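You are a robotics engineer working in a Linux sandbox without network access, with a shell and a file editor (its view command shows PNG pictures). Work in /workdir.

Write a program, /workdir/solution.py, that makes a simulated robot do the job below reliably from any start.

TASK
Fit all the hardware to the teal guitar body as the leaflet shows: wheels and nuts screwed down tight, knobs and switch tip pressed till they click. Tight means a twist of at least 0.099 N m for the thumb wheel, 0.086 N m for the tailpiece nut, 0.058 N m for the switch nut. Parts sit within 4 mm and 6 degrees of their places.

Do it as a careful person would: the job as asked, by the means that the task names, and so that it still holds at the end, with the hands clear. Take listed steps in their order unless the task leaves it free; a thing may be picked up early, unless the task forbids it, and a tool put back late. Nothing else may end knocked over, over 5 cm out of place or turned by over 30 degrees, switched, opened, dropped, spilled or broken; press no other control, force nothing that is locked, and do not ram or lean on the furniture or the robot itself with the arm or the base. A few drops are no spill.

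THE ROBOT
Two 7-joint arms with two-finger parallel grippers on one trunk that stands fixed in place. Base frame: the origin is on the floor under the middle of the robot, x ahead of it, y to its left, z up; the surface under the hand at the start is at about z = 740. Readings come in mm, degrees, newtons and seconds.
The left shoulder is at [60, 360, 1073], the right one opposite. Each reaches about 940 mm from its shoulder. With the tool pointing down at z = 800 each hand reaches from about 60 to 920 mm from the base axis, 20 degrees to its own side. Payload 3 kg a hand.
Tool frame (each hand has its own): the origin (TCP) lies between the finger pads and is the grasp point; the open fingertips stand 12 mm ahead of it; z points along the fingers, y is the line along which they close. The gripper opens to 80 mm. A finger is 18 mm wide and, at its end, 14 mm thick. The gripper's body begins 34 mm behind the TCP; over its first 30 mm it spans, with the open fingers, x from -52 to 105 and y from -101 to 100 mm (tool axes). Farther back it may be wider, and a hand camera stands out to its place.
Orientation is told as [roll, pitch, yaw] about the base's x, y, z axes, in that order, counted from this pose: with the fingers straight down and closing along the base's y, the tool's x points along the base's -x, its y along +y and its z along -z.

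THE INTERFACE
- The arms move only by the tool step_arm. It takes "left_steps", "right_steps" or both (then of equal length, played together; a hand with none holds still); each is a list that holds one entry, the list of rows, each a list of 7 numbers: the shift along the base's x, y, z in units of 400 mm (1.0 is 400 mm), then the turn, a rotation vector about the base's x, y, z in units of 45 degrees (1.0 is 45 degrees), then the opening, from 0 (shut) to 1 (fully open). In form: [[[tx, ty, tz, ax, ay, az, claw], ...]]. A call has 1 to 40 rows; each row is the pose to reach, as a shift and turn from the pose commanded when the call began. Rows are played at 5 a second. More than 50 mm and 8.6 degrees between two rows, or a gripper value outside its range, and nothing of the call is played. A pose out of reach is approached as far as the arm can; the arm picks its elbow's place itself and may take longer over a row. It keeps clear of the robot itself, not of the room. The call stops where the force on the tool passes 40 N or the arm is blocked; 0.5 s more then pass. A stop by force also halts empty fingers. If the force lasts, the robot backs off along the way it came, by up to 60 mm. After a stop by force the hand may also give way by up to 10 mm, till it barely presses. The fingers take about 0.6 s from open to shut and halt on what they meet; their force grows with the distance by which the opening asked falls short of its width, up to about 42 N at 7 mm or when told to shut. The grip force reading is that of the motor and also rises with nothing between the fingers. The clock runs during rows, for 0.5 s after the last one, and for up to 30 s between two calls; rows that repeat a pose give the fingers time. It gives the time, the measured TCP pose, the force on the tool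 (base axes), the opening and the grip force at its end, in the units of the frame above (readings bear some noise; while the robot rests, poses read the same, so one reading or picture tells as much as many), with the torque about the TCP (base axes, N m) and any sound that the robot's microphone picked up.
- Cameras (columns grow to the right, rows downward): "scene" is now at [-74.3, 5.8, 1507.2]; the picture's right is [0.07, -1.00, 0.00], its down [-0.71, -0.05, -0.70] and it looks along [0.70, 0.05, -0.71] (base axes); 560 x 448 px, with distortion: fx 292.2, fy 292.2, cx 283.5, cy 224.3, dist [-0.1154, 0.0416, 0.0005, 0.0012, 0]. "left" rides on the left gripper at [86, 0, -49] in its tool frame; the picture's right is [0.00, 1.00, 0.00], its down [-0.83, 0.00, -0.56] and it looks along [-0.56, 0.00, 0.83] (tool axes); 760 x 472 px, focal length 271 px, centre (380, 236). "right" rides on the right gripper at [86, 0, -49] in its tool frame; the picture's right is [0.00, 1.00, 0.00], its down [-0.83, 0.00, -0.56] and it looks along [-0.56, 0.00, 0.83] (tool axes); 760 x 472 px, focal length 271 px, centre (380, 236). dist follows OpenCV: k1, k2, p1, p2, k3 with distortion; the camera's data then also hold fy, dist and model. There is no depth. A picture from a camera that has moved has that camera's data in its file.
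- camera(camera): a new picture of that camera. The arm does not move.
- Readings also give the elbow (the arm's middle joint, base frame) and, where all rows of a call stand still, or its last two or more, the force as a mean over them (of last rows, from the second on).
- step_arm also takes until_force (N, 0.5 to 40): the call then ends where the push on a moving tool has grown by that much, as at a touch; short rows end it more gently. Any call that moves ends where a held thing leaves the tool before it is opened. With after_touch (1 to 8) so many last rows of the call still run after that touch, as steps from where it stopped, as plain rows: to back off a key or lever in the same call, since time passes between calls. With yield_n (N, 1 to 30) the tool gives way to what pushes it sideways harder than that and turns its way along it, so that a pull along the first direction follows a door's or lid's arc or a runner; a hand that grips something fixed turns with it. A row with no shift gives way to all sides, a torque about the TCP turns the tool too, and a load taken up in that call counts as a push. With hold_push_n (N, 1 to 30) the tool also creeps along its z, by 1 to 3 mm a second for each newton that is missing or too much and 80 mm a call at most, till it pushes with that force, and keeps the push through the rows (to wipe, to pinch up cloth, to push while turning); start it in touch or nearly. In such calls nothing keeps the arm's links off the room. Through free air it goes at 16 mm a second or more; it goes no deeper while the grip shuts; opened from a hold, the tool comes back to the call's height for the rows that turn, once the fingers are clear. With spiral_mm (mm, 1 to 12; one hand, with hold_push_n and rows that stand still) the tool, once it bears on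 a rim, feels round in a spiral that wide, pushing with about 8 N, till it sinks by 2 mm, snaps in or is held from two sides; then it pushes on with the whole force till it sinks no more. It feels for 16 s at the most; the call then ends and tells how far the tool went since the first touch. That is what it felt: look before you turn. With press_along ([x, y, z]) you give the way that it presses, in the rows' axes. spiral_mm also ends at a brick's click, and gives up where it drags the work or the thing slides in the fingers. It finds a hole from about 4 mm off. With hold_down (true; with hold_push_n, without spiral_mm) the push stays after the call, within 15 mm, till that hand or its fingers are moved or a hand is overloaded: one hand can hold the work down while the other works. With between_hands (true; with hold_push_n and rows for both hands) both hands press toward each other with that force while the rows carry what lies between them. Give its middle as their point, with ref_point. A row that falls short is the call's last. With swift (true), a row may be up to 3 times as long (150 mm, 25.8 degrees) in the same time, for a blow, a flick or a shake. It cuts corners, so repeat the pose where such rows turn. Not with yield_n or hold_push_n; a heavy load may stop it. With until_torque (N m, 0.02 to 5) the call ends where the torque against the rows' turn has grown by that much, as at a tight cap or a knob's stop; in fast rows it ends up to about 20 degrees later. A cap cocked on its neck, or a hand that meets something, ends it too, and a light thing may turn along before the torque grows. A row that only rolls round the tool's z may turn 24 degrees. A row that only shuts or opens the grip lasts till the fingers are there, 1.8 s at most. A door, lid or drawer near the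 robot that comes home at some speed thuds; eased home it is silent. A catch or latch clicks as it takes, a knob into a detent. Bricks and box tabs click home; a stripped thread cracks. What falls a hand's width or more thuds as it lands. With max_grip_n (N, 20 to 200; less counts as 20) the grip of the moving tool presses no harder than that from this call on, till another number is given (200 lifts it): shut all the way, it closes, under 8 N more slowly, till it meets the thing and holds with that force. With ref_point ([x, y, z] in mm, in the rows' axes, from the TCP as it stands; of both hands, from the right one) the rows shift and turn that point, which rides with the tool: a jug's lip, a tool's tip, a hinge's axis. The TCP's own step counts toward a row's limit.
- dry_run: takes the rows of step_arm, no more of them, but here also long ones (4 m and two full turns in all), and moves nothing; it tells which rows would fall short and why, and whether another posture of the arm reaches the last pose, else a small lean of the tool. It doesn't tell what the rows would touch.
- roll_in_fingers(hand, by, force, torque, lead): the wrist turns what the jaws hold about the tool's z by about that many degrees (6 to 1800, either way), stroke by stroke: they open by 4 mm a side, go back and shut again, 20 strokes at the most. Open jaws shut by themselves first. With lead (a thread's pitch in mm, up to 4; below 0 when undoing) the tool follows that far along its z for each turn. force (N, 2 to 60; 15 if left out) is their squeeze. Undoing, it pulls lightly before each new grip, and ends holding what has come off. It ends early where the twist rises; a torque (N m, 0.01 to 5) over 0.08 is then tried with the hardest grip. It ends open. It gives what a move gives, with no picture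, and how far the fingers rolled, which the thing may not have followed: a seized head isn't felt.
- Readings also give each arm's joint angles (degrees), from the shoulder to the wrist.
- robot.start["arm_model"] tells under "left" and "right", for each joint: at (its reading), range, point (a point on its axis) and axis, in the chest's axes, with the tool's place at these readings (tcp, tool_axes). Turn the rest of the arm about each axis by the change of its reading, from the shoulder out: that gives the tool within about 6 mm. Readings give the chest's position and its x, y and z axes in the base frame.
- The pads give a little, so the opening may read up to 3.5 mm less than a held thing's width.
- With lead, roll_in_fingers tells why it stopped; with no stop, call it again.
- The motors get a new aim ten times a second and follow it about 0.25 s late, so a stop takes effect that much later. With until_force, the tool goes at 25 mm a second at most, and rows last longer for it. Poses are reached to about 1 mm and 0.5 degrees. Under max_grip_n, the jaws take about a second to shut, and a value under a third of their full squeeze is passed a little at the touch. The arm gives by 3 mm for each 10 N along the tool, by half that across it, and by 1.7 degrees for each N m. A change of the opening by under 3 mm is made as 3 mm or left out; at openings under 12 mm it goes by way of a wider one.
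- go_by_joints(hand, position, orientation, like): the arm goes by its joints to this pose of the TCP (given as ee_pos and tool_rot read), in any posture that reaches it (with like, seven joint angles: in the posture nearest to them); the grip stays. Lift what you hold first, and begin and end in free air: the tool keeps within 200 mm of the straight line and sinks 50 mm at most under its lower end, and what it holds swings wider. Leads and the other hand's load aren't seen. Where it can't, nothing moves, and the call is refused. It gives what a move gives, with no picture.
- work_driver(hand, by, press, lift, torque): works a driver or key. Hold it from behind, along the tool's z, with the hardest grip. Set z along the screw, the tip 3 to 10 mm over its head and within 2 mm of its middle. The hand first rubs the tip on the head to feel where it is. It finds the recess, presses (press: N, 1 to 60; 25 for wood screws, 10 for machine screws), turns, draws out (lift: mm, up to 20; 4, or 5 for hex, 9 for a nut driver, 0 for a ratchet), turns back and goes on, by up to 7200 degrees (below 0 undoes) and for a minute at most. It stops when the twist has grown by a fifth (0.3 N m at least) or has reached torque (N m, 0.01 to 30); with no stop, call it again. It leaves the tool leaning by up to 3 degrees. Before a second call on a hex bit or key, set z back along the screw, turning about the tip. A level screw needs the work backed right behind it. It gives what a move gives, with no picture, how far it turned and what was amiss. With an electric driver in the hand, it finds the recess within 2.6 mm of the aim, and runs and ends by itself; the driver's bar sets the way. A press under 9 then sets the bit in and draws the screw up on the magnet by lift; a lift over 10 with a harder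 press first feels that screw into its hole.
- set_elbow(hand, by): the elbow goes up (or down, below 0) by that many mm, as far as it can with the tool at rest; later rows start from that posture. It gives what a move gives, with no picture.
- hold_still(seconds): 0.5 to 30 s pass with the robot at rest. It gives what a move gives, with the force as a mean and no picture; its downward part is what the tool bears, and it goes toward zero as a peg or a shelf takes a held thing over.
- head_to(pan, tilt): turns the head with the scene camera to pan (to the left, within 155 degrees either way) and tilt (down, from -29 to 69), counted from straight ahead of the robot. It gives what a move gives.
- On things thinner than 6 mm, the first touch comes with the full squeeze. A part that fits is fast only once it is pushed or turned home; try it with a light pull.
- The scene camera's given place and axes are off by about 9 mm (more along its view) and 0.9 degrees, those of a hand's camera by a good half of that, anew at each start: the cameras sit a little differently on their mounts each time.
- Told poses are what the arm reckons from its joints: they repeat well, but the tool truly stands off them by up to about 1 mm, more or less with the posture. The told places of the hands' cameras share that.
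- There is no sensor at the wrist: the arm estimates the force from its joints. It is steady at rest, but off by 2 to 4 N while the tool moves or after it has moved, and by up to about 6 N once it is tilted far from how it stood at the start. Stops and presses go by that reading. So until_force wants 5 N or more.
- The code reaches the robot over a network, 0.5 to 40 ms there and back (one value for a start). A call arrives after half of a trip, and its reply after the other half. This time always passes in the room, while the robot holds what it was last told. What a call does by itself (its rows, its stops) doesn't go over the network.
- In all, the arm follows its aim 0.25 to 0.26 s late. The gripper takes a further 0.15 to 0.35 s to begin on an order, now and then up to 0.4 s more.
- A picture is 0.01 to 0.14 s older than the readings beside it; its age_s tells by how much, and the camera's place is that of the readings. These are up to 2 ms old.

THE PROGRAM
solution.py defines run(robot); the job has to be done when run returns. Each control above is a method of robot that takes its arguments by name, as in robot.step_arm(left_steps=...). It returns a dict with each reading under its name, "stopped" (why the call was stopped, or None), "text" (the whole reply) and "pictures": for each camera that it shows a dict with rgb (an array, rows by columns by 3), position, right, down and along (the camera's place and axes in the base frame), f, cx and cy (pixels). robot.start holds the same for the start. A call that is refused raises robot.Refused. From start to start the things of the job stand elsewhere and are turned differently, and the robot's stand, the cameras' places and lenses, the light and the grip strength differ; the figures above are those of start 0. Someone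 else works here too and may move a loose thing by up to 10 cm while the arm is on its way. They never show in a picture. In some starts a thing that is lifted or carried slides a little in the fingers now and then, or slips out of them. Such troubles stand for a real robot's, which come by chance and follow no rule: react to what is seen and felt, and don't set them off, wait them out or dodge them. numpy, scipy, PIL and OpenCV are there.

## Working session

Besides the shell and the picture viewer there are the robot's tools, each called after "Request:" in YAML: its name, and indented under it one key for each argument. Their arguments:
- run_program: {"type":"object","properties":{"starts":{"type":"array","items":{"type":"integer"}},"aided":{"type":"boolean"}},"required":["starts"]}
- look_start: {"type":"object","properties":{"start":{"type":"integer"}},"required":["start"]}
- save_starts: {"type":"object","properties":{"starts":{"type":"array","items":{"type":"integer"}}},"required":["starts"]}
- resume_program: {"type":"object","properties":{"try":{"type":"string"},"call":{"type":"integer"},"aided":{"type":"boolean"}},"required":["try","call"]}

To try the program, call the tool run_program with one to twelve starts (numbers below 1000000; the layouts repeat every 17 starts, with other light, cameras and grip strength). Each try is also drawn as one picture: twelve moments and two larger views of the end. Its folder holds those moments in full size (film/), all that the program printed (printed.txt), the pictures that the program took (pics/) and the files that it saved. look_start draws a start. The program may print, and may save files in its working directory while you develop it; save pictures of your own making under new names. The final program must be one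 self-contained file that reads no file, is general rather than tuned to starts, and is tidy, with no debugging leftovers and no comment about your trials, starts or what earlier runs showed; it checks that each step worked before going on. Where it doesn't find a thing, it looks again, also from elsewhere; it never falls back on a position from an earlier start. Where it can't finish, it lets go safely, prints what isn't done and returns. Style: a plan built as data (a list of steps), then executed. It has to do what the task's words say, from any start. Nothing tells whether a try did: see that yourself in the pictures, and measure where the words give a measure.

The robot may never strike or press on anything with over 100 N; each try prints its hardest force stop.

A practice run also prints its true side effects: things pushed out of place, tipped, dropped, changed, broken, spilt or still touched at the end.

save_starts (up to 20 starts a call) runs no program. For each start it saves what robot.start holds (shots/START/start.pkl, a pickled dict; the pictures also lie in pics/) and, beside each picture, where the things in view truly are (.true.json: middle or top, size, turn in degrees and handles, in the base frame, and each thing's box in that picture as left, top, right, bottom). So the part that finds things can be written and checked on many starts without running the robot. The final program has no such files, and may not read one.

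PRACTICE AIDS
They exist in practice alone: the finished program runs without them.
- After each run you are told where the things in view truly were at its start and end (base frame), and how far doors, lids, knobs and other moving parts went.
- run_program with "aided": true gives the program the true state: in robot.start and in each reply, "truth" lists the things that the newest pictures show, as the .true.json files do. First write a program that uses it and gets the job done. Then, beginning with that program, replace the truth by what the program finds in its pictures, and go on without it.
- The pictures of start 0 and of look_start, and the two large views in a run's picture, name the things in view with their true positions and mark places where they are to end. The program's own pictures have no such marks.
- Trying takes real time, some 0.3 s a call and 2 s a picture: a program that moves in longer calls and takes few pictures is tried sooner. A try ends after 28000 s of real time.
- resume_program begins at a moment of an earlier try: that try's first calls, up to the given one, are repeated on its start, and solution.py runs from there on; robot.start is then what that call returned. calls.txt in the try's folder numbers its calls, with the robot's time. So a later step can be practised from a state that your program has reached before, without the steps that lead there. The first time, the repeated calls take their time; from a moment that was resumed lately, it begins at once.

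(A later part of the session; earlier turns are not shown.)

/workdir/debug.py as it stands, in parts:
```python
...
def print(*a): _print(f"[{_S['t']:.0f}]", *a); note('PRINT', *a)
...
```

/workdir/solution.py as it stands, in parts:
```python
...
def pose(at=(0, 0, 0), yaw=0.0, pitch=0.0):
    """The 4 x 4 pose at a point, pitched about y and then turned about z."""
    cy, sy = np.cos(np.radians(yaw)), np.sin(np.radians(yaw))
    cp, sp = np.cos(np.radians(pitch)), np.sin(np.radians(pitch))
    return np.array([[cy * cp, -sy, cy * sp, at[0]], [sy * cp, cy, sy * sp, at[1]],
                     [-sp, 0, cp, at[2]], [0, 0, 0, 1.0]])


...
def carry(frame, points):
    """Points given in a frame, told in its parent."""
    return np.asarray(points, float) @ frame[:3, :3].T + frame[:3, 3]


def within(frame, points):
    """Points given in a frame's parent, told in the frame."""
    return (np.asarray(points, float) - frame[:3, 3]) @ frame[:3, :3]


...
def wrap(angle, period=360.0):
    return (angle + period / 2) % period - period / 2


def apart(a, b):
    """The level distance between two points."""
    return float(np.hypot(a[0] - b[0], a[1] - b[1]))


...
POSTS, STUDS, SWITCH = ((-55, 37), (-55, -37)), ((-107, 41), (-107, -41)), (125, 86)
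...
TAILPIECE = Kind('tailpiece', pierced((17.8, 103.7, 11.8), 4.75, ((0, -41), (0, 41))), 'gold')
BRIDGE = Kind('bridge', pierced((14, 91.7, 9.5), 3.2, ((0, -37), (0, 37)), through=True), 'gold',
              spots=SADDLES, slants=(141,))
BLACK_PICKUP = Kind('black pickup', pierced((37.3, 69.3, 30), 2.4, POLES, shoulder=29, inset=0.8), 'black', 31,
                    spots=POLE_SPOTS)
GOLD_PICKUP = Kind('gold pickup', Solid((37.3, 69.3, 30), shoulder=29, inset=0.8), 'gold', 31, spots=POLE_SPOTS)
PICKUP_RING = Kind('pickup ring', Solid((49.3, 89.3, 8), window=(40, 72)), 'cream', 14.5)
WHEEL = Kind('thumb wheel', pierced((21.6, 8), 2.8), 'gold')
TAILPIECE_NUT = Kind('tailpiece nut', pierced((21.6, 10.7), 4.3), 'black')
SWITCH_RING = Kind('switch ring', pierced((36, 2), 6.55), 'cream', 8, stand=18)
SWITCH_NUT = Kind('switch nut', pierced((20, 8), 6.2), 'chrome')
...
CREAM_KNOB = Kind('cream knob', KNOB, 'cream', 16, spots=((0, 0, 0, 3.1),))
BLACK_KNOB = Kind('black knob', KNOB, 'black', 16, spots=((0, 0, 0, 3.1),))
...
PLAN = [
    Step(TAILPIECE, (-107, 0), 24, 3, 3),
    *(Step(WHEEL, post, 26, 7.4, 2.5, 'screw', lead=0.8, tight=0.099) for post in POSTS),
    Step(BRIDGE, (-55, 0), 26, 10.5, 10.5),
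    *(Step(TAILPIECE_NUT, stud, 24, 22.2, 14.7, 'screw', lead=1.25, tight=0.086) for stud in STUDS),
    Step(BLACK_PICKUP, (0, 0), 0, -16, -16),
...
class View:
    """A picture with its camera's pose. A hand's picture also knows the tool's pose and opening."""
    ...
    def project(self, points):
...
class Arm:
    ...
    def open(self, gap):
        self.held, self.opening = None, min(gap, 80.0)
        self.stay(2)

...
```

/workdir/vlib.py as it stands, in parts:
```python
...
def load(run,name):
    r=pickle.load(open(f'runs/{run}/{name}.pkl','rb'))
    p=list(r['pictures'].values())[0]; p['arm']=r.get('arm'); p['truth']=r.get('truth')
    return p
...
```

Request:
run_program:
  starts: [59,60,61,62,63,64,65,66,67,68,69,70]
  aided: false

```text
start 59: the program ran to its end; ended at 1364 s after 869 calls; force stops 0; side effects: none; picture: runs/031_start59/film.png
truly, at the start (base frame, mm): guitar body middle [439.0, -26.0, 775.0], turned -92.0 degrees; gold pickup middle [748.0, 284.0, 755.0], turned 106.0 degrees; pickup ring middle [710.0, 172.0, 744.0], turned -54.0 degrees; black pickup middle [319.0, 340.0, 755.0], turned -170.0 degrees; pickup ring middle [388.0, 230.0, 744.0], turned -81.0 degrees; guitar bridge middle [502.0, 226.0, 747.0], turned -86.0 degrees; tailpiece middle [593.0, 247.0, 746.0], turned -179.0 degrees; switch ring middle [382.0, -470.0, 759.0], turned -88.0 degrees; thumb wheel middle [344.0, -278.0, 744.0], turned -70.0 degrees; tailpiece nut middle [639.0, -408.0, 745.0], turned -68.0 degrees; thumb wheel middle [584.0, -473.0, 744.0], turned -122.0 degrees; tailpiece nut middle [368.0, -371.0, 745.0], turned -164.0 degrees; cream knob middle [447.0, -460.0, 748.0], turned -141.0 degrees; cream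 knob middle [649.0, -477.0, 748.0], turned 84.0 degrees; black knob middle [560.0, -290.0, 748.0], turned -83.0 degrees; black knob middle [507.0, -480.0, 748.0], turned -174.0 degrees
truly, at the end (base frame, mm): guitar body middle [438.0, -27.0, 775.0], turned -92.0 degrees; gold pickup middle [436.0, -104.0, 781.0], turned 88.0 degrees; pickup ring middle [440.0, -22.0, 786.0], turned -92.0 degrees; black pickup middle [439.0, -21.0, 781.0], turned 88.0 degrees; pickup ring middle [437.0, -103.0, 786.0], turned -92.0 degrees; guitar bridge middle [442.0, 33.0, 800.0], turned -92.0 degrees; tailpiece middle [444.0, 85.0, 791.0], turned -93.0 degrees; switch ring middle [522.0, -150.0, 783.0], turned 30.0 degrees; thumb wheel middle [479.0, 32.0, 789.0], turned 140.0 degrees; tailpiece nut middle [402.0, 87.0, 802.0], turned -35.0 degrees; thumb wheel middle [405.0, 34.0, 789.0], turned -140.0 degrees; tailpiece nut middle [484.0, 84.0, 802.0], turned 45.0 degrees; cream knob middle [345.0, 15.0, 793.0], turned -143.0 degrees; cream knob middle [356.0, 92.0, 793.0], turned 67.0 degrees; black knob middle [317.0, 60.0, 793.0], turned -113.0 degrees; black knob middle [345.0, 133.0, 793.0], turned 168.0 degrees
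thumb wheel: tight at 0.21 N m
thumb wheel: tight at 0.25 N m
tailpiece nut: tight at 0.17 N m
tailpiece nut: tight at 0.16 N m
switch nut: tight at 0.16 N m
All the hardware is fitted.

start 60: the program ran to its end; ended at 1309 s after 847 calls; force stops 0; side effects: none; picture: runs/031_start60/film.png
truly, at the start (base frame, mm): guitar body middle [551.0, 7.0, 775.0], turned -85.0 degrees; gold pickup middle [463.0, 392.0, 755.0], turned 29.0 degrees; pickup ring middle [617.0, 263.0, 744.0], turned -91.0 degrees; black pickup middle [420.0, 251.0, 755.0], turned 89.0 degrees; pickup ring middle [599.0, 440.0, 744.0], turned 42.0 degrees; guitar bridge middle [769.0, 415.0, 747.0], turned -38.0 degrees; tailpiece middle [700.0, 396.0, 746.0], turned -4.0 degrees; switch ring middle [625.0, -338.0, 759.0], turned -108.0 degrees; thumb wheel middle [540.0, -352.0, 744.0], turned 126.0 degrees; tailpiece nut middle [698.0, -441.0, 745.0], turned 137.0 degrees; thumb wheel middle [476.0, -305.0, 744.0], turned -42.0 degrees; tailpiece nut middle [465.0, -415.0, 745.0], turned -147.0 degrees; cream knob middle [458.0, -357.0, 748.0], turned 69.0 degrees; cream knob middle [481.0, -234.0, 748.0], turned 175.0 degrees; black knob middle [647.0, -405.0, 748.0], turned 170.0 degrees; black knob middle [559.0, -287.0, 748.0], turned 101.0 degrees
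truly, at the end (base frame, mm): guitar body middle [550.0, 8.0, 775.0], turned -85.0 degrees; gold pickup middle [557.0, -69.0, 781.0], turned 95.0 degrees; pickup ring middle [557.0, -69.0, 786.0], turned -85.0 degrees; black pickup middle [550.0, 13.0, 781.0], turned 95.0 degrees; pickup ring middle [551.0, 13.0, 786.0], turned 95.0 degrees; guitar bridge middle [546.0, 67.0, 800.0], turned -85.0 degrees; tailpiece middle [541.0, 119.0, 791.0], turned -85.0 degrees; switch ring middle [648.0, -104.0, 783.0], turned 2.0 degrees; tailpiece nut middle [582.0, 123.0, 802.0], turned 85.0 degrees; thumb wheel middle [582.0, 71.0, 789.0], turned 161.0 degrees; tailpiece nut middle [500.0, 115.0, 802.0], turned 176.0 degrees; cream knob middle [453.0, 115.0, 793.0], turned 30.0 degrees; cream knob middle [452.0, 37.0, 793.0], turned 149.0 degrees; black knob middle [419.0, 78.0, 793.0], turned 175.0 degrees; black knob middle [437.0, 154.0, 793.0], turned 59.0 degrees; switch nut middle [647.0, -104.0, 788.0], turned 46.0 degrees
thumb wheel: tight at 0.14 N m
thumb wheel: tight at 0.19 N m
tailpiece nut: tight at 0.24 N m
tailpiece nut: tight at 0.23 N m
switch nut: tight at 0.21 N m
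All the hardware is fitted.

start 61: the program ran to its end; ended at 1381 s after 876 calls; force stops 0; side effects: none; picture: runs/031_start61/film.png
truly, at the start (base frame, mm): guitar body middle [559.0, -17.0, 775.0], turned -90.0 degrees; gold pickup middle [442.0, 300.0, 755.0], turned 116.0 degrees; pickup ring middle [681.0, 258.0, 744.0], turned -102.0 degrees; black pickup middle [569.0, 252.0, 755.0], turned 81.0 degrees; pickup ring middle [619.0, 444.0, 744.0], turned -10.0 degrees; guitar bridge middle [799.0, 171.0, 747.0], turned 119.0 degrees; tailpiece middle [778.0, 273.0, 746.0], turned 175.0 degrees; switch ring middle [541.0, -279.0, 759.0], turned -65.0 degrees; thumb wheel middle [430.0, -407.0, 744.0], turned 168.0 degrees; tailpiece nut middle [648.0, -286.0, 745.0], turned 156.0 degrees; thumb wheel middle [380.0, -32.0, 744.0], turned 85.0 degrees; tailpiece nut middle [814.0, -365.0, 745.0], turned -23.0 degrees; cream knob middle [534.0, -440.0, 748.0], turned -17.0 degrees; cream knob middle [620.0, -390.0, 748.0], turned -164.0 degrees; black knob middle [672.0, -451.0, 748.0], turned -101.0 degrees; black knob middle [413.0, -265.0, 748.0], turned 59.0 degrees
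truly, at the end (base frame, mm): guitar body middle [558.0, -17.0, 775.0], turned -90.0 degrees; gold pickup middle [559.0, -94.0, 781.0], turned 90.0 degrees; pickup ring middle [559.0, -12.0, 786.0], turned -90.0 degrees; black pickup middle [559.0, -12.0, 781.0], turned 90.0 degrees; pickup ring middle [560.0, -94.0, 786.0], turned -90.0 degrees; guitar bridge middle [559.0, 42.0, 800.0], turned 90.0 degrees; tailpiece middle [559.0, 95.0, 791.0], turned -90.0 degrees; switch ring middle [645.0, -138.0, 783.0], turned 25.0 degrees; tailpiece nut middle [518.0, 95.0, 802.0], turned 108.0 degrees; thumb wheel middle [596.0, 43.0, 789.0], turned -108.0 degrees; tailpiece nut middle [600.0, 95.0, 802.0], turned 170.0 degrees; cream knob middle [463.0, 21.0, 793.0], turned -17.0 degrees; cream knob middle [471.0, 99.0, 793.0], turned 152.0 degrees; black knob middle [434.0, 64.0, 793.0], turned -101.0 degrees; black knob middle [459.0, 139.0, 793.0], turned 13.0 degrees; switch nut middle [646.0, -137.0, 788.0], turned -141.0 degrees
thumb wheel: tight at 0.21 N m
thumb wheel: tight at 0.21 N m
tailpiece nut: tight at 0.18 N m
tailpiece nut: tight at 0.13 N m
switch nut: tight at 0.15 N m
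All the hardware is fitted.

start 62: the program ran to its end; ended at 1321 s after 878 calls; force stops 1, the hardest at 40 N; side effects: none; picture: runs/031_start62/film.png
truly, at the start (base frame, mm): guitar body middle [665.0, 82.0, 775.0], turned -90.0 degrees; gold pickup middle [604.0, 338.0, 755.0], turned -75.0 degrees; pickup ring middle [734.0, 351.0, 744.0], turned 80.0 degrees; black pickup middle [609.0, 508.0, 755.0], turned 159.0 degrees; pickup ring middle [523.0, 456.0, 744.0], turned 164.0 degrees; guitar bridge middle [679.0, 420.0, 747.0], turned 87.0 degrees; tailpiece middle [818.0, 442.0, 746.0], turned -124.0 degrees; switch ring middle [611.0, -304.0, 759.0], turned -104.0 degrees; thumb wheel middle [637.0, -364.0, 744.0], turned 18.0 degrees; tailpiece nut middle [594.0, -238.0, 745.0], turned -152.0 degrees; thumb wheel middle [675.0, -232.0, 744.0], turned 18.0 degrees; tailpiece nut middle [647.0, -148.0, 745.0], turned -125.0 degrees; cream knob middle [728.0, -154.0, 748.0], turned 60.0 degrees; cream knob middle [541.0, -259.0, 748.0], turned 38.0 degrees; black knob middle [569.0, -150.0, 748.0], turned -179.0 degrees; black knob middle [491.0, -301.0, 748.0], turned 111.0 degrees
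truly, at the end (base frame, mm): guitar body middle [663.0, 82.0, 775.0], turned -90.0 degrees; gold pickup middle [664.0, 5.0, 781.0], turned -90.0 degrees; pickup ring middle [663.0, 87.0, 786.0], turned 90.0 degrees; black pickup middle [664.0, 87.0, 781.0], turned 90.0 degrees; pickup ring middle [664.0, 5.0, 786.0], turned 90.0 degrees; guitar bridge middle [664.0, 143.0, 800.0], turned 90.0 degrees; tailpiece middle [664.0, 195.0, 791.0], turned -90.0 degrees; switch ring middle [751.0, -37.0, 783.0], turned 0.0 degrees; thumb wheel middle [701.0, 142.0, 789.0], turned -102.0 degrees; tailpiece nut middle [623.0, 194.0, 802.0], turned 107.0 degrees; thumb wheel middle [627.0, 142.0, 789.0], turned -41.0 degrees; tailpiece nut middle [705.0, 194.0, 802.0], turned 66.0 degrees; cream knob middle [568.0, 120.0, 793.0], turned 29.0 degrees; cream knob middle [576.0, 198.0, 793.0], turned -23.0 degrees; black knob middle [564.0, 238.0, 793.0], turned 121.0 degrees; black knob middle [539.0, 163.0, 793.0], turned 92.0 degrees
thumb wheel: tight at 0.17 N m
thumb wheel: tight at 0.17 N m
tailpiece nut: tight at 0.25 N m
tailpiece nut: tight at 0.19 N m
switch nut: tight at 0.17 N m
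All the hardware is fitted.

start 63: the program ran to its end; ended at 1319 s after 862 calls; force stops 0; side effects: none; picture: runs/031_start63/film.png
truly, at the start (base frame, mm): guitar body middle [574.0, -2.0, 775.0], turned -93.0 degrees; gold pickup middle [474.0, 449.0, 755.0], turned -87.0 degrees; pickup ring middle [717.0, 394.0, 744.0], turned -29.0 degrees; black pickup middle [451.0, 375.0, 755.0], turned -85.0 degrees; pickup ring middle [574.0, 305.0, 744.0], turned -16.0 degrees; guitar bridge middle [828.0, 237.0, 747.0], turned -37.0 degrees; tailpiece middle [841.0, 323.0, 746.0], turned 91.0 degrees; switch ring middle [579.0, -373.0, 759.0], turned -78.0 degrees; thumb wheel middle [382.0, -25.0, 744.0], turned -137.0 degrees; tailpiece nut middle [635.0, -363.0, 745.0], turned 91.0 degrees; thumb wheel middle [401.0, -266.0, 744.0], turned 121.0 degrees; tailpiece nut middle [556.0, -284.0, 745.0], turned 114.0 degrees; cream knob middle [473.0, -383.0, 748.0], turned 35.0 degrees; cream knob middle [748.0, -411.0, 748.0], turned 12.0 degrees; black knob middle [521.0, -424.0, 748.0], turned 3.0 degrees; black knob middle [450.0, -243.0, 748.0], turned -156.0 degrees
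truly, at the end (base frame, mm): guitar body middle [573.0, -3.0, 775.0], turned -93.0 degrees; gold pickup middle [570.0, -80.0, 781.0], turned -93.0 degrees; pickup ring middle [570.0, -80.0, 786.0], turned -92.0 degrees; black pickup middle [574.0, 1.0, 781.0], turned -93.0 degrees; pickup ring middle [574.0, 1.0, 786.0], turned -93.0 degrees; guitar bridge middle [576.0, 56.0, 800.0], turned -93.0 degrees; tailpiece middle [579.0, 109.0, 791.0], turned 87.0 degrees; switch ring middle [654.0, -128.0, 783.0], turned 24.0 degrees; tailpiece nut middle [539.0, 111.0, 802.0], turned 36.0 degrees; thumb wheel middle [614.0, 55.0, 789.0], turned -47.0 degrees; tailpiece nut middle [621.0, 106.0, 802.0], turned -48.0 degrees; cream knob middle [480.0, 39.0, 793.0], turned 17.0 degrees; cream knob middle [492.0, 117.0, 793.0], turned -36.0 degrees; black knob middle [453.0, 85.0, 793.0], turned -2.0 degrees; black knob middle [482.0, 158.0, 793.0], turned 156.0 degrees; switch nut middle [654.0, -127.0, 788.0], turned -8.0 degrees
thumb wheel: tight at 0.14 N m
thumb wheel: tight at 0.21 N m
tailpiece nut: tight at 0.21 N m
tailpiece nut: tight at 0.22 N m
switch nut: tight at 0.15 N m
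All the hardware is fitted.

start 64: the program ran to its end; ended at 1354 s after 881 calls; force stops 0; side effects: none; picture: runs/031_start64/film.png
truly, at the start (base frame, mm): guitar body middle [449.0, -69.0, 775.0], turned -88.0 degrees; gold pickup middle [383.0, 362.0, 755.0], turned -105.0 degrees; pickup ring middle [425.0, 195.0, 744.0], turned 152.0 degrees; black pickup middle [384.0, 286.0, 755.0], turned -92.0 degrees; pickup ring middle [316.0, 197.0, 744.0], turned 168.0 degrees; guitar bridge middle [631.0, 331.0, 747.0], turned -160.0 degrees; tailpiece middle [521.0, 296.0, 746.0], turned 152.0 degrees; switch ring middle [352.0, -345.0, 759.0], turned -68.0 degrees; thumb wheel middle [534.0, -296.0, 744.0], turned -68.0 degrees; tailpiece nut middle [332.0, -433.0, 745.0], turned -110.0 degrees; thumb wheel middle [362.0, -493.0, 744.0], turned 71.0 degrees; tailpiece nut middle [527.0, -359.0, 745.0], turned 160.0 degrees; cream knob middle [552.0, -425.0, 748.0], turned -93.0 degrees; cream knob middle [293.0, -368.0, 748.0], turned 103.0 degrees; black knob middle [452.0, -340.0, 748.0], turned 9.0 degrees; black knob middle [710.0, -459.0, 748.0], turned -45.0 degrees
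truly, at the end (base frame, mm): guitar body middle [449.0, -70.0, 775.0], turned -89.0 degrees; gold pickup middle [451.0, -146.0, 781.0], turned -88.0 degrees; pickup ring middle [450.0, -65.0, 786.0], turned 91.0 degrees; black pickup middle [450.0, -65.0, 781.0], turned -88.0 degrees; pickup ring middle [452.0, -146.0, 786.0], turned -88.0 degrees; guitar bridge middle [448.0, -9.0, 800.0], turned -89.0 degrees; tailpiece middle [448.0, 42.0, 791.0], turned 91.0 degrees; switch ring middle [539.0, -189.0, 783.0], turned 38.0 degrees; thumb wheel middle [412.0, -11.0, 789.0], turned -146.0 degrees; tailpiece nut middle [407.0, 41.0, 802.0], turned -157.0 degrees; thumb wheel middle [486.0, -9.0, 789.0], turned -47.0 degrees; tailpiece nut middle [489.0, 43.0, 802.0], turned 114.0 degrees; cream knob middle [354.0, -34.0, 793.0], turned -91.0 degrees; cream knob middle [359.0, 44.0, 793.0], turned 61.0 degrees; black knob middle [346.0, 84.0, 793.0], turned -18.0 degrees; black knob middle [323.0, 9.0, 793.0], turned -118.0 degrees
thumb wheel: tight at 0.16 N m
thumb wheel: tight at 0.19 N m
tailpiece nut: the tailpiece nut has left the fingers; looking again
tailpiece nut: tight at 0.18 N m
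tailpiece nut: tight at 0.14 N m
switch nut: tight at 0.16 N m
All the hardware is fitted.

start 65: the program ran to its end; ended at 1297 s after 833 calls; force stops 0; side effects: none; picture: runs/031_start65/film.png
truly, at the start (base frame, mm): guitar body middle [515.0, -68.0, 775.0], turned -90.0 degrees; gold pickup middle [425.0, 224.0, 755.0], turned 115.0 degrees; pickup ring middle [502.0, 417.0, 744.0], turned -169.0 degrees; black pickup middle [589.0, 218.0, 755.0], turned -168.0 degrees; pickup ring middle [602.0, 397.0, 744.0], turned -110.0 degrees; guitar bridge middle [695.0, 171.0, 747.0], turned 90.0 degrees; tailpiece middle [722.0, 250.0, 746.0], turned -174.0 degrees; switch ring middle [481.0, -431.0, 759.0], turned -95.0 degrees; thumb wheel middle [583.0, -357.0, 744.0], turned -25.0 degrees; tailpiece nut middle [342.0, -454.0, 745.0], turned -133.0 degrees; thumb wheel middle [449.0, -335.0, 744.0], turned 145.0 degrees; tailpiece nut middle [319.0, -117.0, 745.0], turned 77.0 degrees; cream knob middle [524.0, -368.0, 748.0], turned -162.0 degrees; cream knob middle [392.0, -457.0, 748.0], turned 146.0 degrees; black knob middle [349.0, -504.0, 748.0], turned 100.0 degrees; black knob middle [334.0, -231.0, 748.0], turned 22.0 degrees
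truly, at the end (base frame, mm): guitar body middle [515.0, -68.0, 775.0], turned -90.0 degrees; gold pickup middle [515.0, -145.0, 781.0], turned 89.0 degrees; pickup ring middle [516.0, -145.0, 786.0], turned -90.0 degrees; black pickup middle [515.0, -64.0, 781.0], turned -90.0 degrees; pickup ring middle [515.0, -63.0, 786.0], turned -90.0 degrees; guitar bridge middle [515.0, -9.0, 800.0], turned -90.0 degrees; tailpiece middle [516.0, 44.0, 791.0], turned -90.0 degrees; switch ring middle [602.0, -188.0, 783.0], turned 26.0 degrees; thumb wheel middle [478.0, -9.0, 789.0], turned -67.0 degrees; tailpiece nut middle [474.0, 43.0, 802.0], turned -159.0 degrees; thumb wheel middle [552.0, -8.0, 789.0], turned -8.0 degrees; tailpiece nut middle [556.0, 44.0, 802.0], turned -24.0 degrees; cream knob middle [419.0, -31.0, 793.0], turned -177.0 degrees; cream knob middle [427.0, 47.0, 793.0], turned 120.0 degrees; black knob middle [390.0, 13.0, 793.0], turned 115.0 degrees; black knob middle [415.0, 87.0, 793.0], turned -56.0 degrees
thumb wheel: tight at 0.21 N m
thumb wheel: tight at 0.14 N m
tailpiece nut: tight at 0.15 N m
tailpiece nut: tight at 0.14 N m
switch nut: tight at 0.10 N m
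All the hardware is fitted.

start 66: the program ran to its end; ended at 1552 s after 1053 calls; force stops 0; side effects: none; picture: runs/031_start66/film.png
truly, at the start (base frame, mm): guitar body middle [618.0, -65.0, 775.0], turned -91.0 degrees; gold pickup middle [509.0, 216.0, 755.0], turned -67.0 degrees; pickup ring middle [494.0, 390.0, 744.0], turned -165.0 degrees; black pickup middle [676.0, 199.0, 755.0], turned 2.0 degrees; pickup ring middle [693.0, 354.0, 744.0], turned 32.0 degrees; guitar bridge middle [821.0, 108.0, 747.0], turned 173.0 degrees; tailpiece middle [861.0, 315.0, 746.0], turned 133.0 degrees; switch ring middle [508.0, -451.0, 759.0], turned -82.0 degrees; thumb wheel middle [642.0, -479.0, 744.0], turned -84.0 degrees; tailpiece nut middle [662.0, -354.0, 745.0], turned -130.0 degrees; thumb wheel middle [564.0, -370.0, 744.0], turned -48.0 degrees; tailpiece nut middle [588.0, -531.0, 745.0], turned -107.0 degrees; cream knob middle [468.0, -525.0, 748.0], turned 93.0 degrees; cream knob middle [581.0, -429.0, 748.0], turned 113.0 degrees; black knob middle [599.0, -296.0, 748.0], turned 166.0 degrees; black knob middle [482.0, -349.0, 748.0], turned 92.0 degrees
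truly, at the end (base frame, mm): guitar body middle [617.0, -65.0, 775.0], turned -91.0 degrees; gold pickup middle [618.0, -142.0, 781.0], turned -91.0 degrees; pickup ring middle [617.0, -141.0, 786.0], turned -91.0 degrees; black pickup middle [618.0, -59.0, 781.0], turned 89.0 degrees; pickup ring middle [619.0, -59.0, 786.0], turned 89.0 degrees; guitar bridge middle [620.0, -4.0, 800.0], turned -91.0 degrees; tailpiece middle [620.0, 47.0, 791.0], turned -91.0 degrees; switch ring middle [702.0, -185.0, 783.0], turned 37.0 degrees; thumb wheel middle [582.0, -5.0, 789.0], turned -119.0 degrees; tailpiece nut middle [660.0, 47.0, 802.0], turned 171.0 degrees; thumb wheel middle [656.0, -5.0, 789.0], turned 163.0 degrees; tailpiece nut middle [578.0, 47.0, 802.0], turned -161.0 degrees; cream knob middle [523.0, -26.0, 793.0], turned 93.0 degrees; cream knob middle [531.0, 52.0, 793.0], turned 82.0 degrees; black knob middle [520.0, 92.0, 793.0], turned 119.0 degrees; black knob middle [494.0, 18.0, 793.0], turned 77.0 degrees
thumb wheel: tight at 0.19 N m
thumb wheel: tight at 0.15 N m
bridge: the bridge has left the fingers; looking again
tailpiece nut: tight at 0.21 N m
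tailpiece nut: tight at 0.20 N m
black pickup: the black pickup has left the fingers; looking again
pickup ring: the pickup ring has left the fingers; looking again
switch nut: tight at 0.10 N m
All the hardware is fitted.

start 67: the program ran to its end; ended at 1342 s after 844 calls; force stops 0; side effects: none; picture: runs/031_start67/film.png
truly, at the start (base frame, mm): guitar body middle [516.0, -89.0, 775.0], turned -90.0 degrees; gold pickup middle [484.0, 166.0, 755.0], turned -96.0 degrees; pickup ring middle [596.0, 213.0, 744.0], turned -29.0 degrees; black pickup middle [445.0, 356.0, 755.0], turned 54.0 degrees; pickup ring middle [589.0, 425.0, 744.0], turned 82.0 degrees; guitar bridge middle [770.0, 138.0, 747.0], turned 154.0 degrees; tailpiece middle [352.0, 256.0, 746.0], turned 139.0 degrees; switch ring middle [497.0, -472.0, 759.0], turned -73.0 degrees; thumb wheel middle [360.0, -373.0, 744.0], turned 103.0 degrees; tailpiece nut middle [617.0, -505.0, 745.0], turned -80.0 degrees; thumb wheel middle [614.0, -335.0, 744.0], turned 166.0 degrees; tailpiece nut middle [308.0, -297.0, 745.0], turned -119.0 degrees; cream knob middle [333.0, -138.0, 748.0], turned 143.0 degrees; cream knob middle [317.0, -228.0, 748.0], turned 169.0 degrees; black knob middle [562.0, -475.0, 748.0], turned -69.0 degrees; black knob middle [723.0, -418.0, 748.0], turned -56.0 degrees
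truly, at the end (base frame, mm): guitar body middle [515.0, -89.0, 775.0], turned -90.0 degrees; gold pickup middle [518.0, -166.0, 781.0], turned -90.0 degrees; pickup ring middle [517.0, -166.0, 786.0], turned -89.0 degrees; black pickup middle [516.0, -84.0, 781.0], turned 91.0 degrees; pickup ring middle [517.0, -84.0, 786.0], turned 90.0 degrees; guitar bridge middle [517.0, -29.0, 800.0], turned 90.0 degrees; tailpiece middle [515.0, 23.0, 791.0], turned 91.0 degrees; switch ring middle [604.0, -209.0, 783.0], turned 46.0 degrees; thumb wheel middle [479.0, -29.0, 789.0], turned 44.0 degrees; tailpiece nut middle [556.0, 23.0, 802.0], turned -128.0 degrees; thumb wheel middle [553.0, -29.0, 789.0], turned 16.0 degrees; tailpiece nut middle [474.0, 22.0, 802.0], turned 170.0 degrees; cream knob middle [420.0, -52.0, 793.0], turned 84.0 degrees; cream knob middle [427.0, 26.0, 793.0], turned 94.0 degrees; black knob middle [415.0, 66.0, 793.0], turned -84.0 degrees; black knob middle [391.0, -8.0, 793.0], turned 4.0 degrees
thumb wheel: tight at 0.20 N m
thumb wheel: tight at 0.22 N m
tailpiece nut: tight at 0.15 N m
tailpiece nut: tight at 0.20 N m
switch nut: tight at 0.10 N m
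All the hardware is fitted.

start 68: the program ran to its end; ended at 1519 s after 991 calls; force stops 0; side effects: none; picture: runs/031_start68/film.png
truly, at the start (base frame, mm): guitar body middle [621.0, 81.0, 775.0], turned 90.0 degrees; gold pickup middle [765.0, 524.0, 755.0], turned -18.0 degrees; pickup ring middle [745.0, 356.0, 744.0], turned 104.0 degrees; black pickup middle [929.0, 378.0, 755.0], turned 4.0 degrees; pickup ring middle [559.0, 343.0, 744.0], turned 142.0 degrees; guitar bridge middle [845.0, 345.0, 747.0], turned -7.0 degrees; tailpiece middle [636.0, 486.0, 746.0], turned 162.0 degrees; switch ring middle [638.0, -309.0, 759.0], turned -78.0 degrees; thumb wheel middle [545.0, -201.0, 744.0], turned 77.0 degrees; tailpiece nut middle [688.0, -189.0, 745.0], turned -15.0 degrees; thumb wheel middle [819.0, -276.0, 744.0], turned 132.0 degrees; tailpiece nut middle [704.0, -251.0, 745.0], turned 51.0 degrees; cream knob middle [615.0, -177.0, 748.0], turned 106.0 degrees; cream knob middle [490.0, -151.0, 748.0], turned -121.0 degrees; black knob middle [491.0, -362.0, 748.0], turned 21.0 degrees; black knob middle [781.0, -217.0, 748.0], turned 64.0 degrees
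truly, at the end (base frame, mm): guitar body middle [619.0, 80.0, 775.0], turned 89.0 degrees; gold pickup middle [618.0, 157.0, 781.0], turned -91.0 degrees; pickup ring middle [619.0, 75.0, 786.0], turned 90.0 degrees; black pickup middle [618.0, 75.0, 781.0], turned 90.0 degrees; pickup ring middle [619.0, 157.0, 786.0], turned 90.0 degrees; guitar bridge middle [618.0, 21.0, 800.0], turned -91.0 degrees; tailpiece middle [618.0, -31.0, 791.0], turned 89.0 degrees; switch ring middle [534.0, 202.0, 783.0], turned -109.0 degrees; thumb wheel middle [581.0, 21.0, 789.0], turned 104.0 degrees; tailpiece nut middle [576.0, -31.0, 802.0], turned 24.0 degrees; thumb wheel middle [655.0, 20.0, 789.0], turned -101.0 degrees; tailpiece nut middle [658.0, -32.0, 802.0], turned 135.0 degrees; cream knob middle [714.0, 42.0, 793.0], turned -104.0 degrees; cream knob middle [705.0, -36.0, 793.0], turned -18.0 degrees; black knob middle [717.0, -76.0, 793.0], turned 139.0 degrees; black knob middle [743.0, -3.0, 793.0], turned -171.0 degrees
thumb wheel: tight at 0.19 N m
thumb wheel: the thumb wheel has left the fingers; looking again
thumb wheel: tight at 0.16 N m
tailpiece nut: tight at 0.13 N m
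tailpiece nut: tight at 0.16 N m
switch nut: tight at 0.15 N m
black knob: the black knob has left the fingers; looking again
All the hardware is fitted.

start 69: the program ran to its end; ended at 1778 s after 1147 calls; force stops 0; side effects: none; picture: runs/031_start69/film.png
truly, at the start (base frame, mm): guitar body middle [653.0, 75.0, 775.0], turned -87.0 degrees; gold pickup middle [535.0, 333.0, 755.0], turned -172.0 degrees; pickup ring middle [634.0, 384.0, 744.0], turned 140.0 degrees; black pickup middle [684.0, 542.0, 755.0], turned -55.0 degrees; pickup ring middle [727.0, 438.0, 744.0], turned -4.0 degrees; guitar bridge middle [834.0, 491.0, 747.0], turned -142.0 degrees; tailpiece middle [926.0, 437.0, 746.0], turned -7.0 degrees; switch ring middle [595.0, -329.0, 759.0], turned -119.0 degrees; thumb wheel middle [655.0, -215.0, 744.0], turned -124.0 degrees; tailpiece nut middle [694.0, -296.0, 745.0], turned 150.0 degrees; thumb wheel middle [685.0, -168.0, 744.0], turned -98.0 degrees; tailpiece nut middle [508.0, -284.0, 745.0], turned 171.0 degrees; cream knob middle [751.0, -278.0, 748.0], turned -29.0 degrees; cream knob middle [901.0, -244.0, 748.0], turned -82.0 degrees; black knob middle [799.0, -271.0, 748.0], turned 4.0 degrees; black knob middle [567.0, -192.0, 748.0], turned 171.0 degrees
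truly, at the end (base frame, mm): guitar body middle [652.0, 75.0, 775.0], turned -87.0 degrees; gold pickup middle [656.0, -2.0, 781.0], turned -87.0 degrees; pickup ring middle [652.0, 80.0, 786.0], turned -87.0 degrees; black pickup middle [652.0, 80.0, 781.0], turned -87.0 degrees; pickup ring middle [657.0, -2.0, 786.0], turned -87.0 degrees; guitar bridge middle [650.0, 135.0, 800.0], turned -87.0 degrees; tailpiece middle [647.0, 187.0, 791.0], turned -87.0 degrees; switch ring middle [746.0, -41.0, 783.0], turned -10.0 degrees; thumb wheel middle [613.0, 132.0, 789.0], turned 179.0 degrees; tailpiece nut middle [606.0, 184.0, 802.0], turned 102.0 degrees; thumb wheel middle [686.0, 136.0, 789.0], turned 104.0 degrees; tailpiece nut middle [688.0, 189.0, 802.0], turned 6.0 degrees; cream knob middle [555.0, 107.0, 793.0], turned -41.0 degrees; cream knob middle [558.0, 185.0, 793.0], turned -138.0 degrees; black knob middle [523.0, 149.0, 793.0], turned -8.0 degrees; black knob middle [544.0, 225.0, 793.0], turned 114.0 degrees
tailpiece: the tailpiece has left the fingers; looking again
tailpiece: no way is clear for the left hand; looking again
thumb wheel: tight at 0.14 N m
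thumb wheel: tight at 0.20 N m
tailpiece nut: tight at 0.13 N m
tailpiece nut: tight at 0.16 N m
switch nut: tight at 0.19 N m
All the hardware is fitted.

start 70: the program ran to its end; ended at 1356 s after 874 calls; force stops 0; side effects: none; picture: runs/031_start70/film.png
truly, at the start (base frame, mm): guitar body middle [459.0, -15.0, 775.0], turned -90.0 degrees; gold pickup middle [410.0, 268.0, 755.0], turned 178.0 degrees; pickup ring middle [497.0, 422.0, 744.0], turned -26.0 degrees; black pickup middle [352.0, 410.0, 755.0], turned 42.0 degrees; pickup ring middle [635.0, 397.0, 744.0], turned -161.0 degrees; guitar bridge middle [739.0, 208.0, 747.0], turned -18.0 degrees; tailpiece middle [590.0, 280.0, 746.0], turned 129.0 degrees; switch ring middle [383.0, -282.0, 759.0], turned -66.0 degrees; thumb wheel middle [279.0, -95.0, 744.0], turned -26.0 degrees; tailpiece nut middle [519.0, -341.0, 745.0], turned -180.0 degrees; thumb wheel middle [577.0, -327.0, 744.0], turned 6.0 degrees; tailpiece nut middle [389.0, -339.0, 745.0], turned -11.0 degrees; cream knob middle [447.0, -462.0, 748.0], turned 131.0 degrees; cream knob middle [450.0, -273.0, 748.0], turned -87.0 degrees; black knob middle [470.0, -337.0, 748.0], turned 56.0 degrees; black knob middle [456.0, -391.0, 748.0], turned -22.0 degrees
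truly, at the end (base frame, mm): guitar body middle [458.0, -16.0, 775.0], turned -90.0 degrees; gold pickup middle [458.0, -93.0, 781.0], turned -90.0 degrees; pickup ring middle [459.0, -10.0, 786.0], turned -90.0 degrees; black pickup middle [459.0, -10.0, 781.0], turned 90.0 degrees; pickup ring middle [458.0, -92.0, 786.0], turned -90.0 degrees; guitar bridge middle [458.0, 44.0, 800.0], turned -90.0 degrees; tailpiece middle [459.0, 96.0, 791.0], turned 90.0 degrees; switch ring middle [545.0, -136.0, 783.0], turned 25.0 degrees; thumb wheel middle [422.0, 44.0, 789.0], turned -116.0 degrees; tailpiece nut middle [500.0, 96.0, 802.0], turned 35.0 degrees; thumb wheel middle [496.0, 44.0, 789.0], turned -127.0 degrees; tailpiece nut middle [418.0, 96.0, 802.0], turned -112.0 degrees; cream knob middle [363.0, 22.0, 793.0], turned 131.0 degrees; cream knob middle [371.0, 100.0, 793.0], turned -132.0 degrees; black knob middle [359.0, 140.0, 793.0], turned 22.0 degrees; black knob middle [334.0, 65.0, 793.0], turned -22.0 degrees
thumb wheel: tight at 0.15 N m
thumb wheel: tight at 0.16 N m
bridge: the fingers did not get hold of the bridge; looking again
tailpiece nut: tight at 0.16 N m
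tailpiece nut: tight at 0.13 N m
switch nut: tight at 0.12 N m
All the hardware is fitted.
```

```bash
cd /workdir; ls runs/031_start59 runs/031_start59/film; cat runs/031_start62/printed.txt; grep -n -i "stop\|force" runs/031_start62/calls.txt | head
```

```text
runs/031_start59:
calls.txt
film
film.png
pics
printed.txt
solution.py

runs/031_start59/film:
00_0s.png
01_35s.png
02_104s.png
03_145s.png
04_224s.png
05_311s.png
06_485s.png
07_670s.png
08_827s.png
09_969s.png
10_1194s.png
11_1364s.png
thumb wheel: tight at 0.17 N m
thumb wheel: tight at 0.17 N m
tailpiece nut: tight at 0.25 N m
tailpiece nut: tight at 0.19 N m
switch nut: tight at 0.17 N m
All the hardware is fitted.
```

View /workdir/runs/031_start62/film.png

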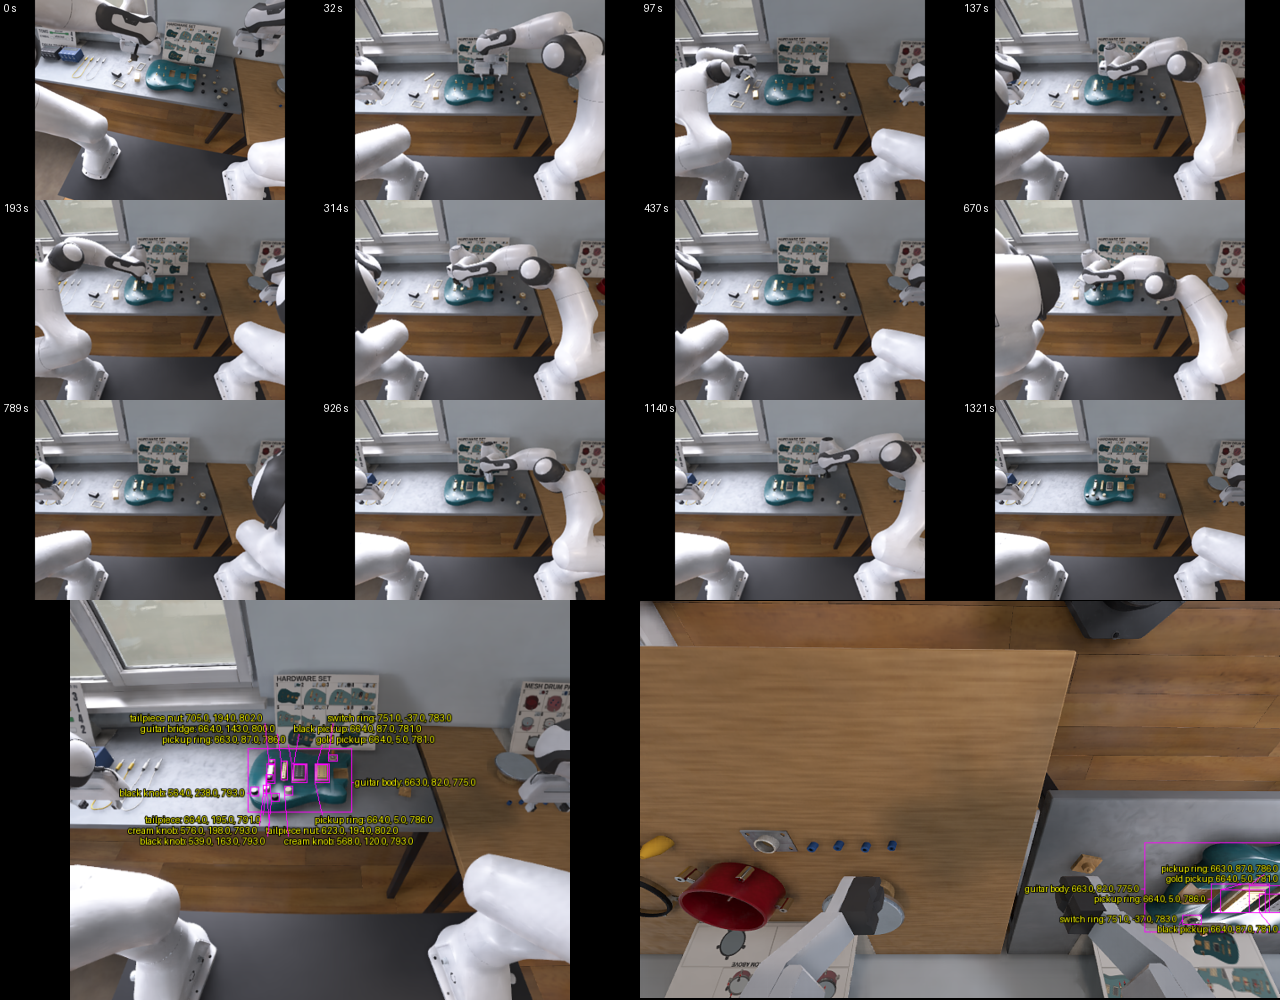

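```bash
cd /workdir; cat > chk31.py <<'E'
import numpy as np, glob, json, cv2
from solution import *
D={
59:((438,-27,-92),"gp 436 -104 781 88;r 440 -22 786 -92;bp 439 -21 781 88;r 437 -103 786 -92;br 442 33 800 -92;tp 444 85 791 -93;sr 522 -150 783;w 479 32 789;n 402 87 802;w 405 34 789;n 484 84 802;ck 345 15 793;ck 356 92 793;bk 317 60 793;bk 345 133 793"),
60:((550,8,-85),"gp 557 -69 781 95;r 557 -69 786 -85;bp 550 13 781 95;r 551 13 786 95;br 546 67 800 -85;tp 541 119 791 -85;sr 648 -104 783;n 582 123 802;w 582 71 789;n 500 115 802;ck 453 115 793;ck 452 37 793;bk 419 78 793;bk 437 154 793;sn 647 -104 788"),
61:((558,-17,-90),"gp 559 -94 781 90;r 559 -12 786 -90;bp 559 -12 781 90;r 560 -94 786 -90;br 559 42 800 90;tp 559 95 791 -90;sr 645 -138 783;n 518 95 802;w 596 43 789;n 600 95 802;ck 463 21 793;ck 471 99 793;bk 434 64 793;bk 459 139 793;sn 646 -137 788"),
62:((663,82,-90),"gp 664 5 781 -90;r 663 87 786 90;bp 664 87 781 90;r 664 5 786 90;br 664 143 800 90;tp 664 195 791 -90;sr 751 -37 783;w 701 142 789;n 623 194 802;w 627 142 789;n 705 194 802;ck 568 120 793;ck 576 198 793;bk 564 238 793;bk 539 163 793"),
63:((573,-3,-93),"gp 570 -80 781 -93;r 570 -80 786 -92;bp 574 1 781 -93;r 574 1 786 -93;br 576 56 800 -93;tp 579 109 791 87;sr 654 -128 783;n 539 111 802;w 614 55 789;n 621 106 802;ck 480 39 793;ck 492 117 793;bk 453 85 793;bk 482 158 793;sn 654 -127 788"),
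64:((449,-70,-89),"gp 451 -146 781 -88;r 450 -65 786 91;bp 450 -65 781 -88;r 452 -146 786 -88;br 448 -9 800 -89;tp 448 42 791 91;sr 539 -189 783;w 412 -11 789;n 407 41 802;w 486 -9 789;n 489 43 802;ck 354 -34 793;ck 359 44 793;bk 346 84 793;bk 323 9 793"),
65:((515,-68,-90),"gp 515 -145 781 89;r 516 -145 786 -90;bp 515 -64 781 -90;r 515 -63 786 -90;br 515 -9 800 -90;tp 516 44 791 -90;sr 602 -188 783;w 478 -9 789;n 474 43 802;w 552 -8 789;n 556 44 802;ck 419 -31 793;ck 427 47 793;bk 390 13 793;bk 415 87 793"),
66:((617,-65,-91),"gp 618 -142 781 -91;r 617 -141 786 -91;bp 618 -59 781 89;r 619 -59 786 89;br 620 -4 800 -91;tp 620 47 791 -91;sr 702 -185 783;w 582 -5 789;n 660 47 802;w 656 -5 789;n 578 47 802;ck 523 -26 793;ck 531 52 793;bk 520 92 793;bk 494 18 793"),
67:((515,-89,-90),"gp 518 -166 781 -90;r 517 -166 786 -89;bp 516 -84 781 91;r 517 -84 786 90;br 517 -29 800 90;tp 515 23 791 91;sr 604 -209 783;w 479 -29 789;n 556 23 802;w 553 -29 789;n 474 22 802;ck 420 -52 793;ck 427 26 793;bk 415 66 793;bk 391 -8 793"),
68:((619,80,89),"gp 618 157 781 -91;r 619 75 786 90;bp 618 75 781 90;r 619 157 786 90;br 618 21 800 -91;tp 618 -31 791 89;sr 534 202 783;w 581 21 789;n 576 -31 802;w 655 20 789;n 658 -32 802;ck 714 42 793;ck 705 -36 793;bk 717 -76 793;bk 743 -3 793"),
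69:((652,75,-87),"gp 656 -2 781 -87;r 652 80 786 -87;bp 652 80 781 -87;r 657 -2 786 -87;br 650 135 800 -87;tp 647 187 791 -87;sr 746 -41 783;w 613 132 789;n 606 184 802;w 686 136 789;n 688 189 802;ck 555 107 793;ck 558 185 793;bk 523 149 793;bk 544 225 793"),
70:((458,-16,-90),"gp 458 -93 781 -90;r 459 -10 786 -90;bp 459 -10 781 90;r 458 -92 786 -90;br 458 44 800 -90;tp 459 96 791 90;sr 545 -136 783;w 422 44 789;n 500 96 802;w 496 44 789;n 418 96 802;ck 363 22 793;ck 371 100 793;bk 359 140 793;bk 334 65 793")}
K=dict(gp=GOLD_PICKUP,bp=BLACK_PICKUP,r=PICKUP_RING,br=BRIDGE,tp=TAILPIECE,sr=SWITCH_RING,w=WHEEL,n=TAILPIECE_NUT,ck=CREAM_KNOB,bk=BLACK_KNOB,sn=SWITCH_NUT)
tiles=[];tips=[]
for k,((x,y,h),s) in D.items():
    F=pose((x,y,782),h)@pose((-4.6,1,0)); worst=0; wy=0
    for e in s.split(';'):
        n,*v=e.split(); v=list(map(float,v)); p=within(F,v[:3])
        worst=max(worst,min(apart(p,st.place) for st in PLAN if st.kind is K[n]))
        if len(v)>3: wy=max(wy,abs(wrap(v[3]-h,180)))
    print(k,'worst offset',round(worst,1),'worst yaw',wy)
    fs=sorted(glob.glob(f'runs/031_start{k}/pics/*_right.png')+glob.glob(f'runs/031_start{k}/pics/*_left.png'),key=lambda f:int(f.split('/')[-1].split('_')[0]))
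    def crop(f,pt,r,n):
        j=json.load(open(f[:-3]+'json')); j['rgb']=im=cv2.imread(f); u,v=View(j).project(carry(F,pt))
        return cv2.resize(cv2.getRectSubPix(im,(2*r,2*r),(float(u),float(v))),(n,n),interpolation=cv2.INTER_CUBIC)
    t=cv2.resize(cv2.imread(fs[-1]),(570,354)); cv2.putText(t,str(k),(5,25),0,0.9,(0,255,255),2); tiles.append(t)
    best=min(fs[-14:],key=lambda f:np.linalg.norm(np.array(json.load(open(f[:-3]+'json'))['position'])-carry(F,(*SWITCH,25)))-0.01*fs.index(f))
    cands=[f for f in fs[-20:] if np.linalg.norm(np.array(json.load(open(f[:-3]+'json'))['position'])-carry(F,(*SWITCH,25)))<130]
    t=crop(cands[-1],(*SWITCH,18),70,300); cv2.putText(t,str(k),(5,25),0,0.9,(0,255,255),2); tips.append(t)
cv2.imwrite('v/end31.png',np.vstack([np.hstack(tiles[i:i+3]) for i in range(0,12,3)]))
cv2.imwrite('v/tip31.png',np.vstack([np.hstack(tips[i:i+4]) for i in range(0,12,4)]))
E
python3 chk31.py
```

```text
59 worst offset 1.6 worst yaw 1.0
60 worst offset 0.9 worst yaw 0
61 worst offset 1.1 worst yaw 0
62 worst offset 1.7 worst yaw 0
63 worst offset 1.2 worst yaw 1.0
64 worst offset 1.7 worst yaw 1.0
65 worst offset 1.3 worst yaw 1.0
66 worst offset 1.9 worst yaw 0
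67 worst offset 2.0 worst yaw 1.0
68 worst offset 2.2 worst yaw 1.0Traceback (most recent call last):
  File "/workdir/chk31.py", line 32, in <module>
    t=crop(cands[-1],(*SWITCH,18),70,300); cv2.putText(t,str(k),(5,25),0,0.9,(0,255,255),2); tips.append(t)
           ~~~~~^^^^
IndexError: list index out of range
```

```bash
cd /workdir; sed -i 's/cands=\[f for f in fs\[-20:\]/cands=[f for f in fs[-60:]/' chk31.py; python3 chk31.py | tail -3
```

```text
68 worst offset 2.2 worst yaw 1.0
69 worst offset 1.4 worst yaw 0
70 worst offset 1.7 worst yaw 0
```

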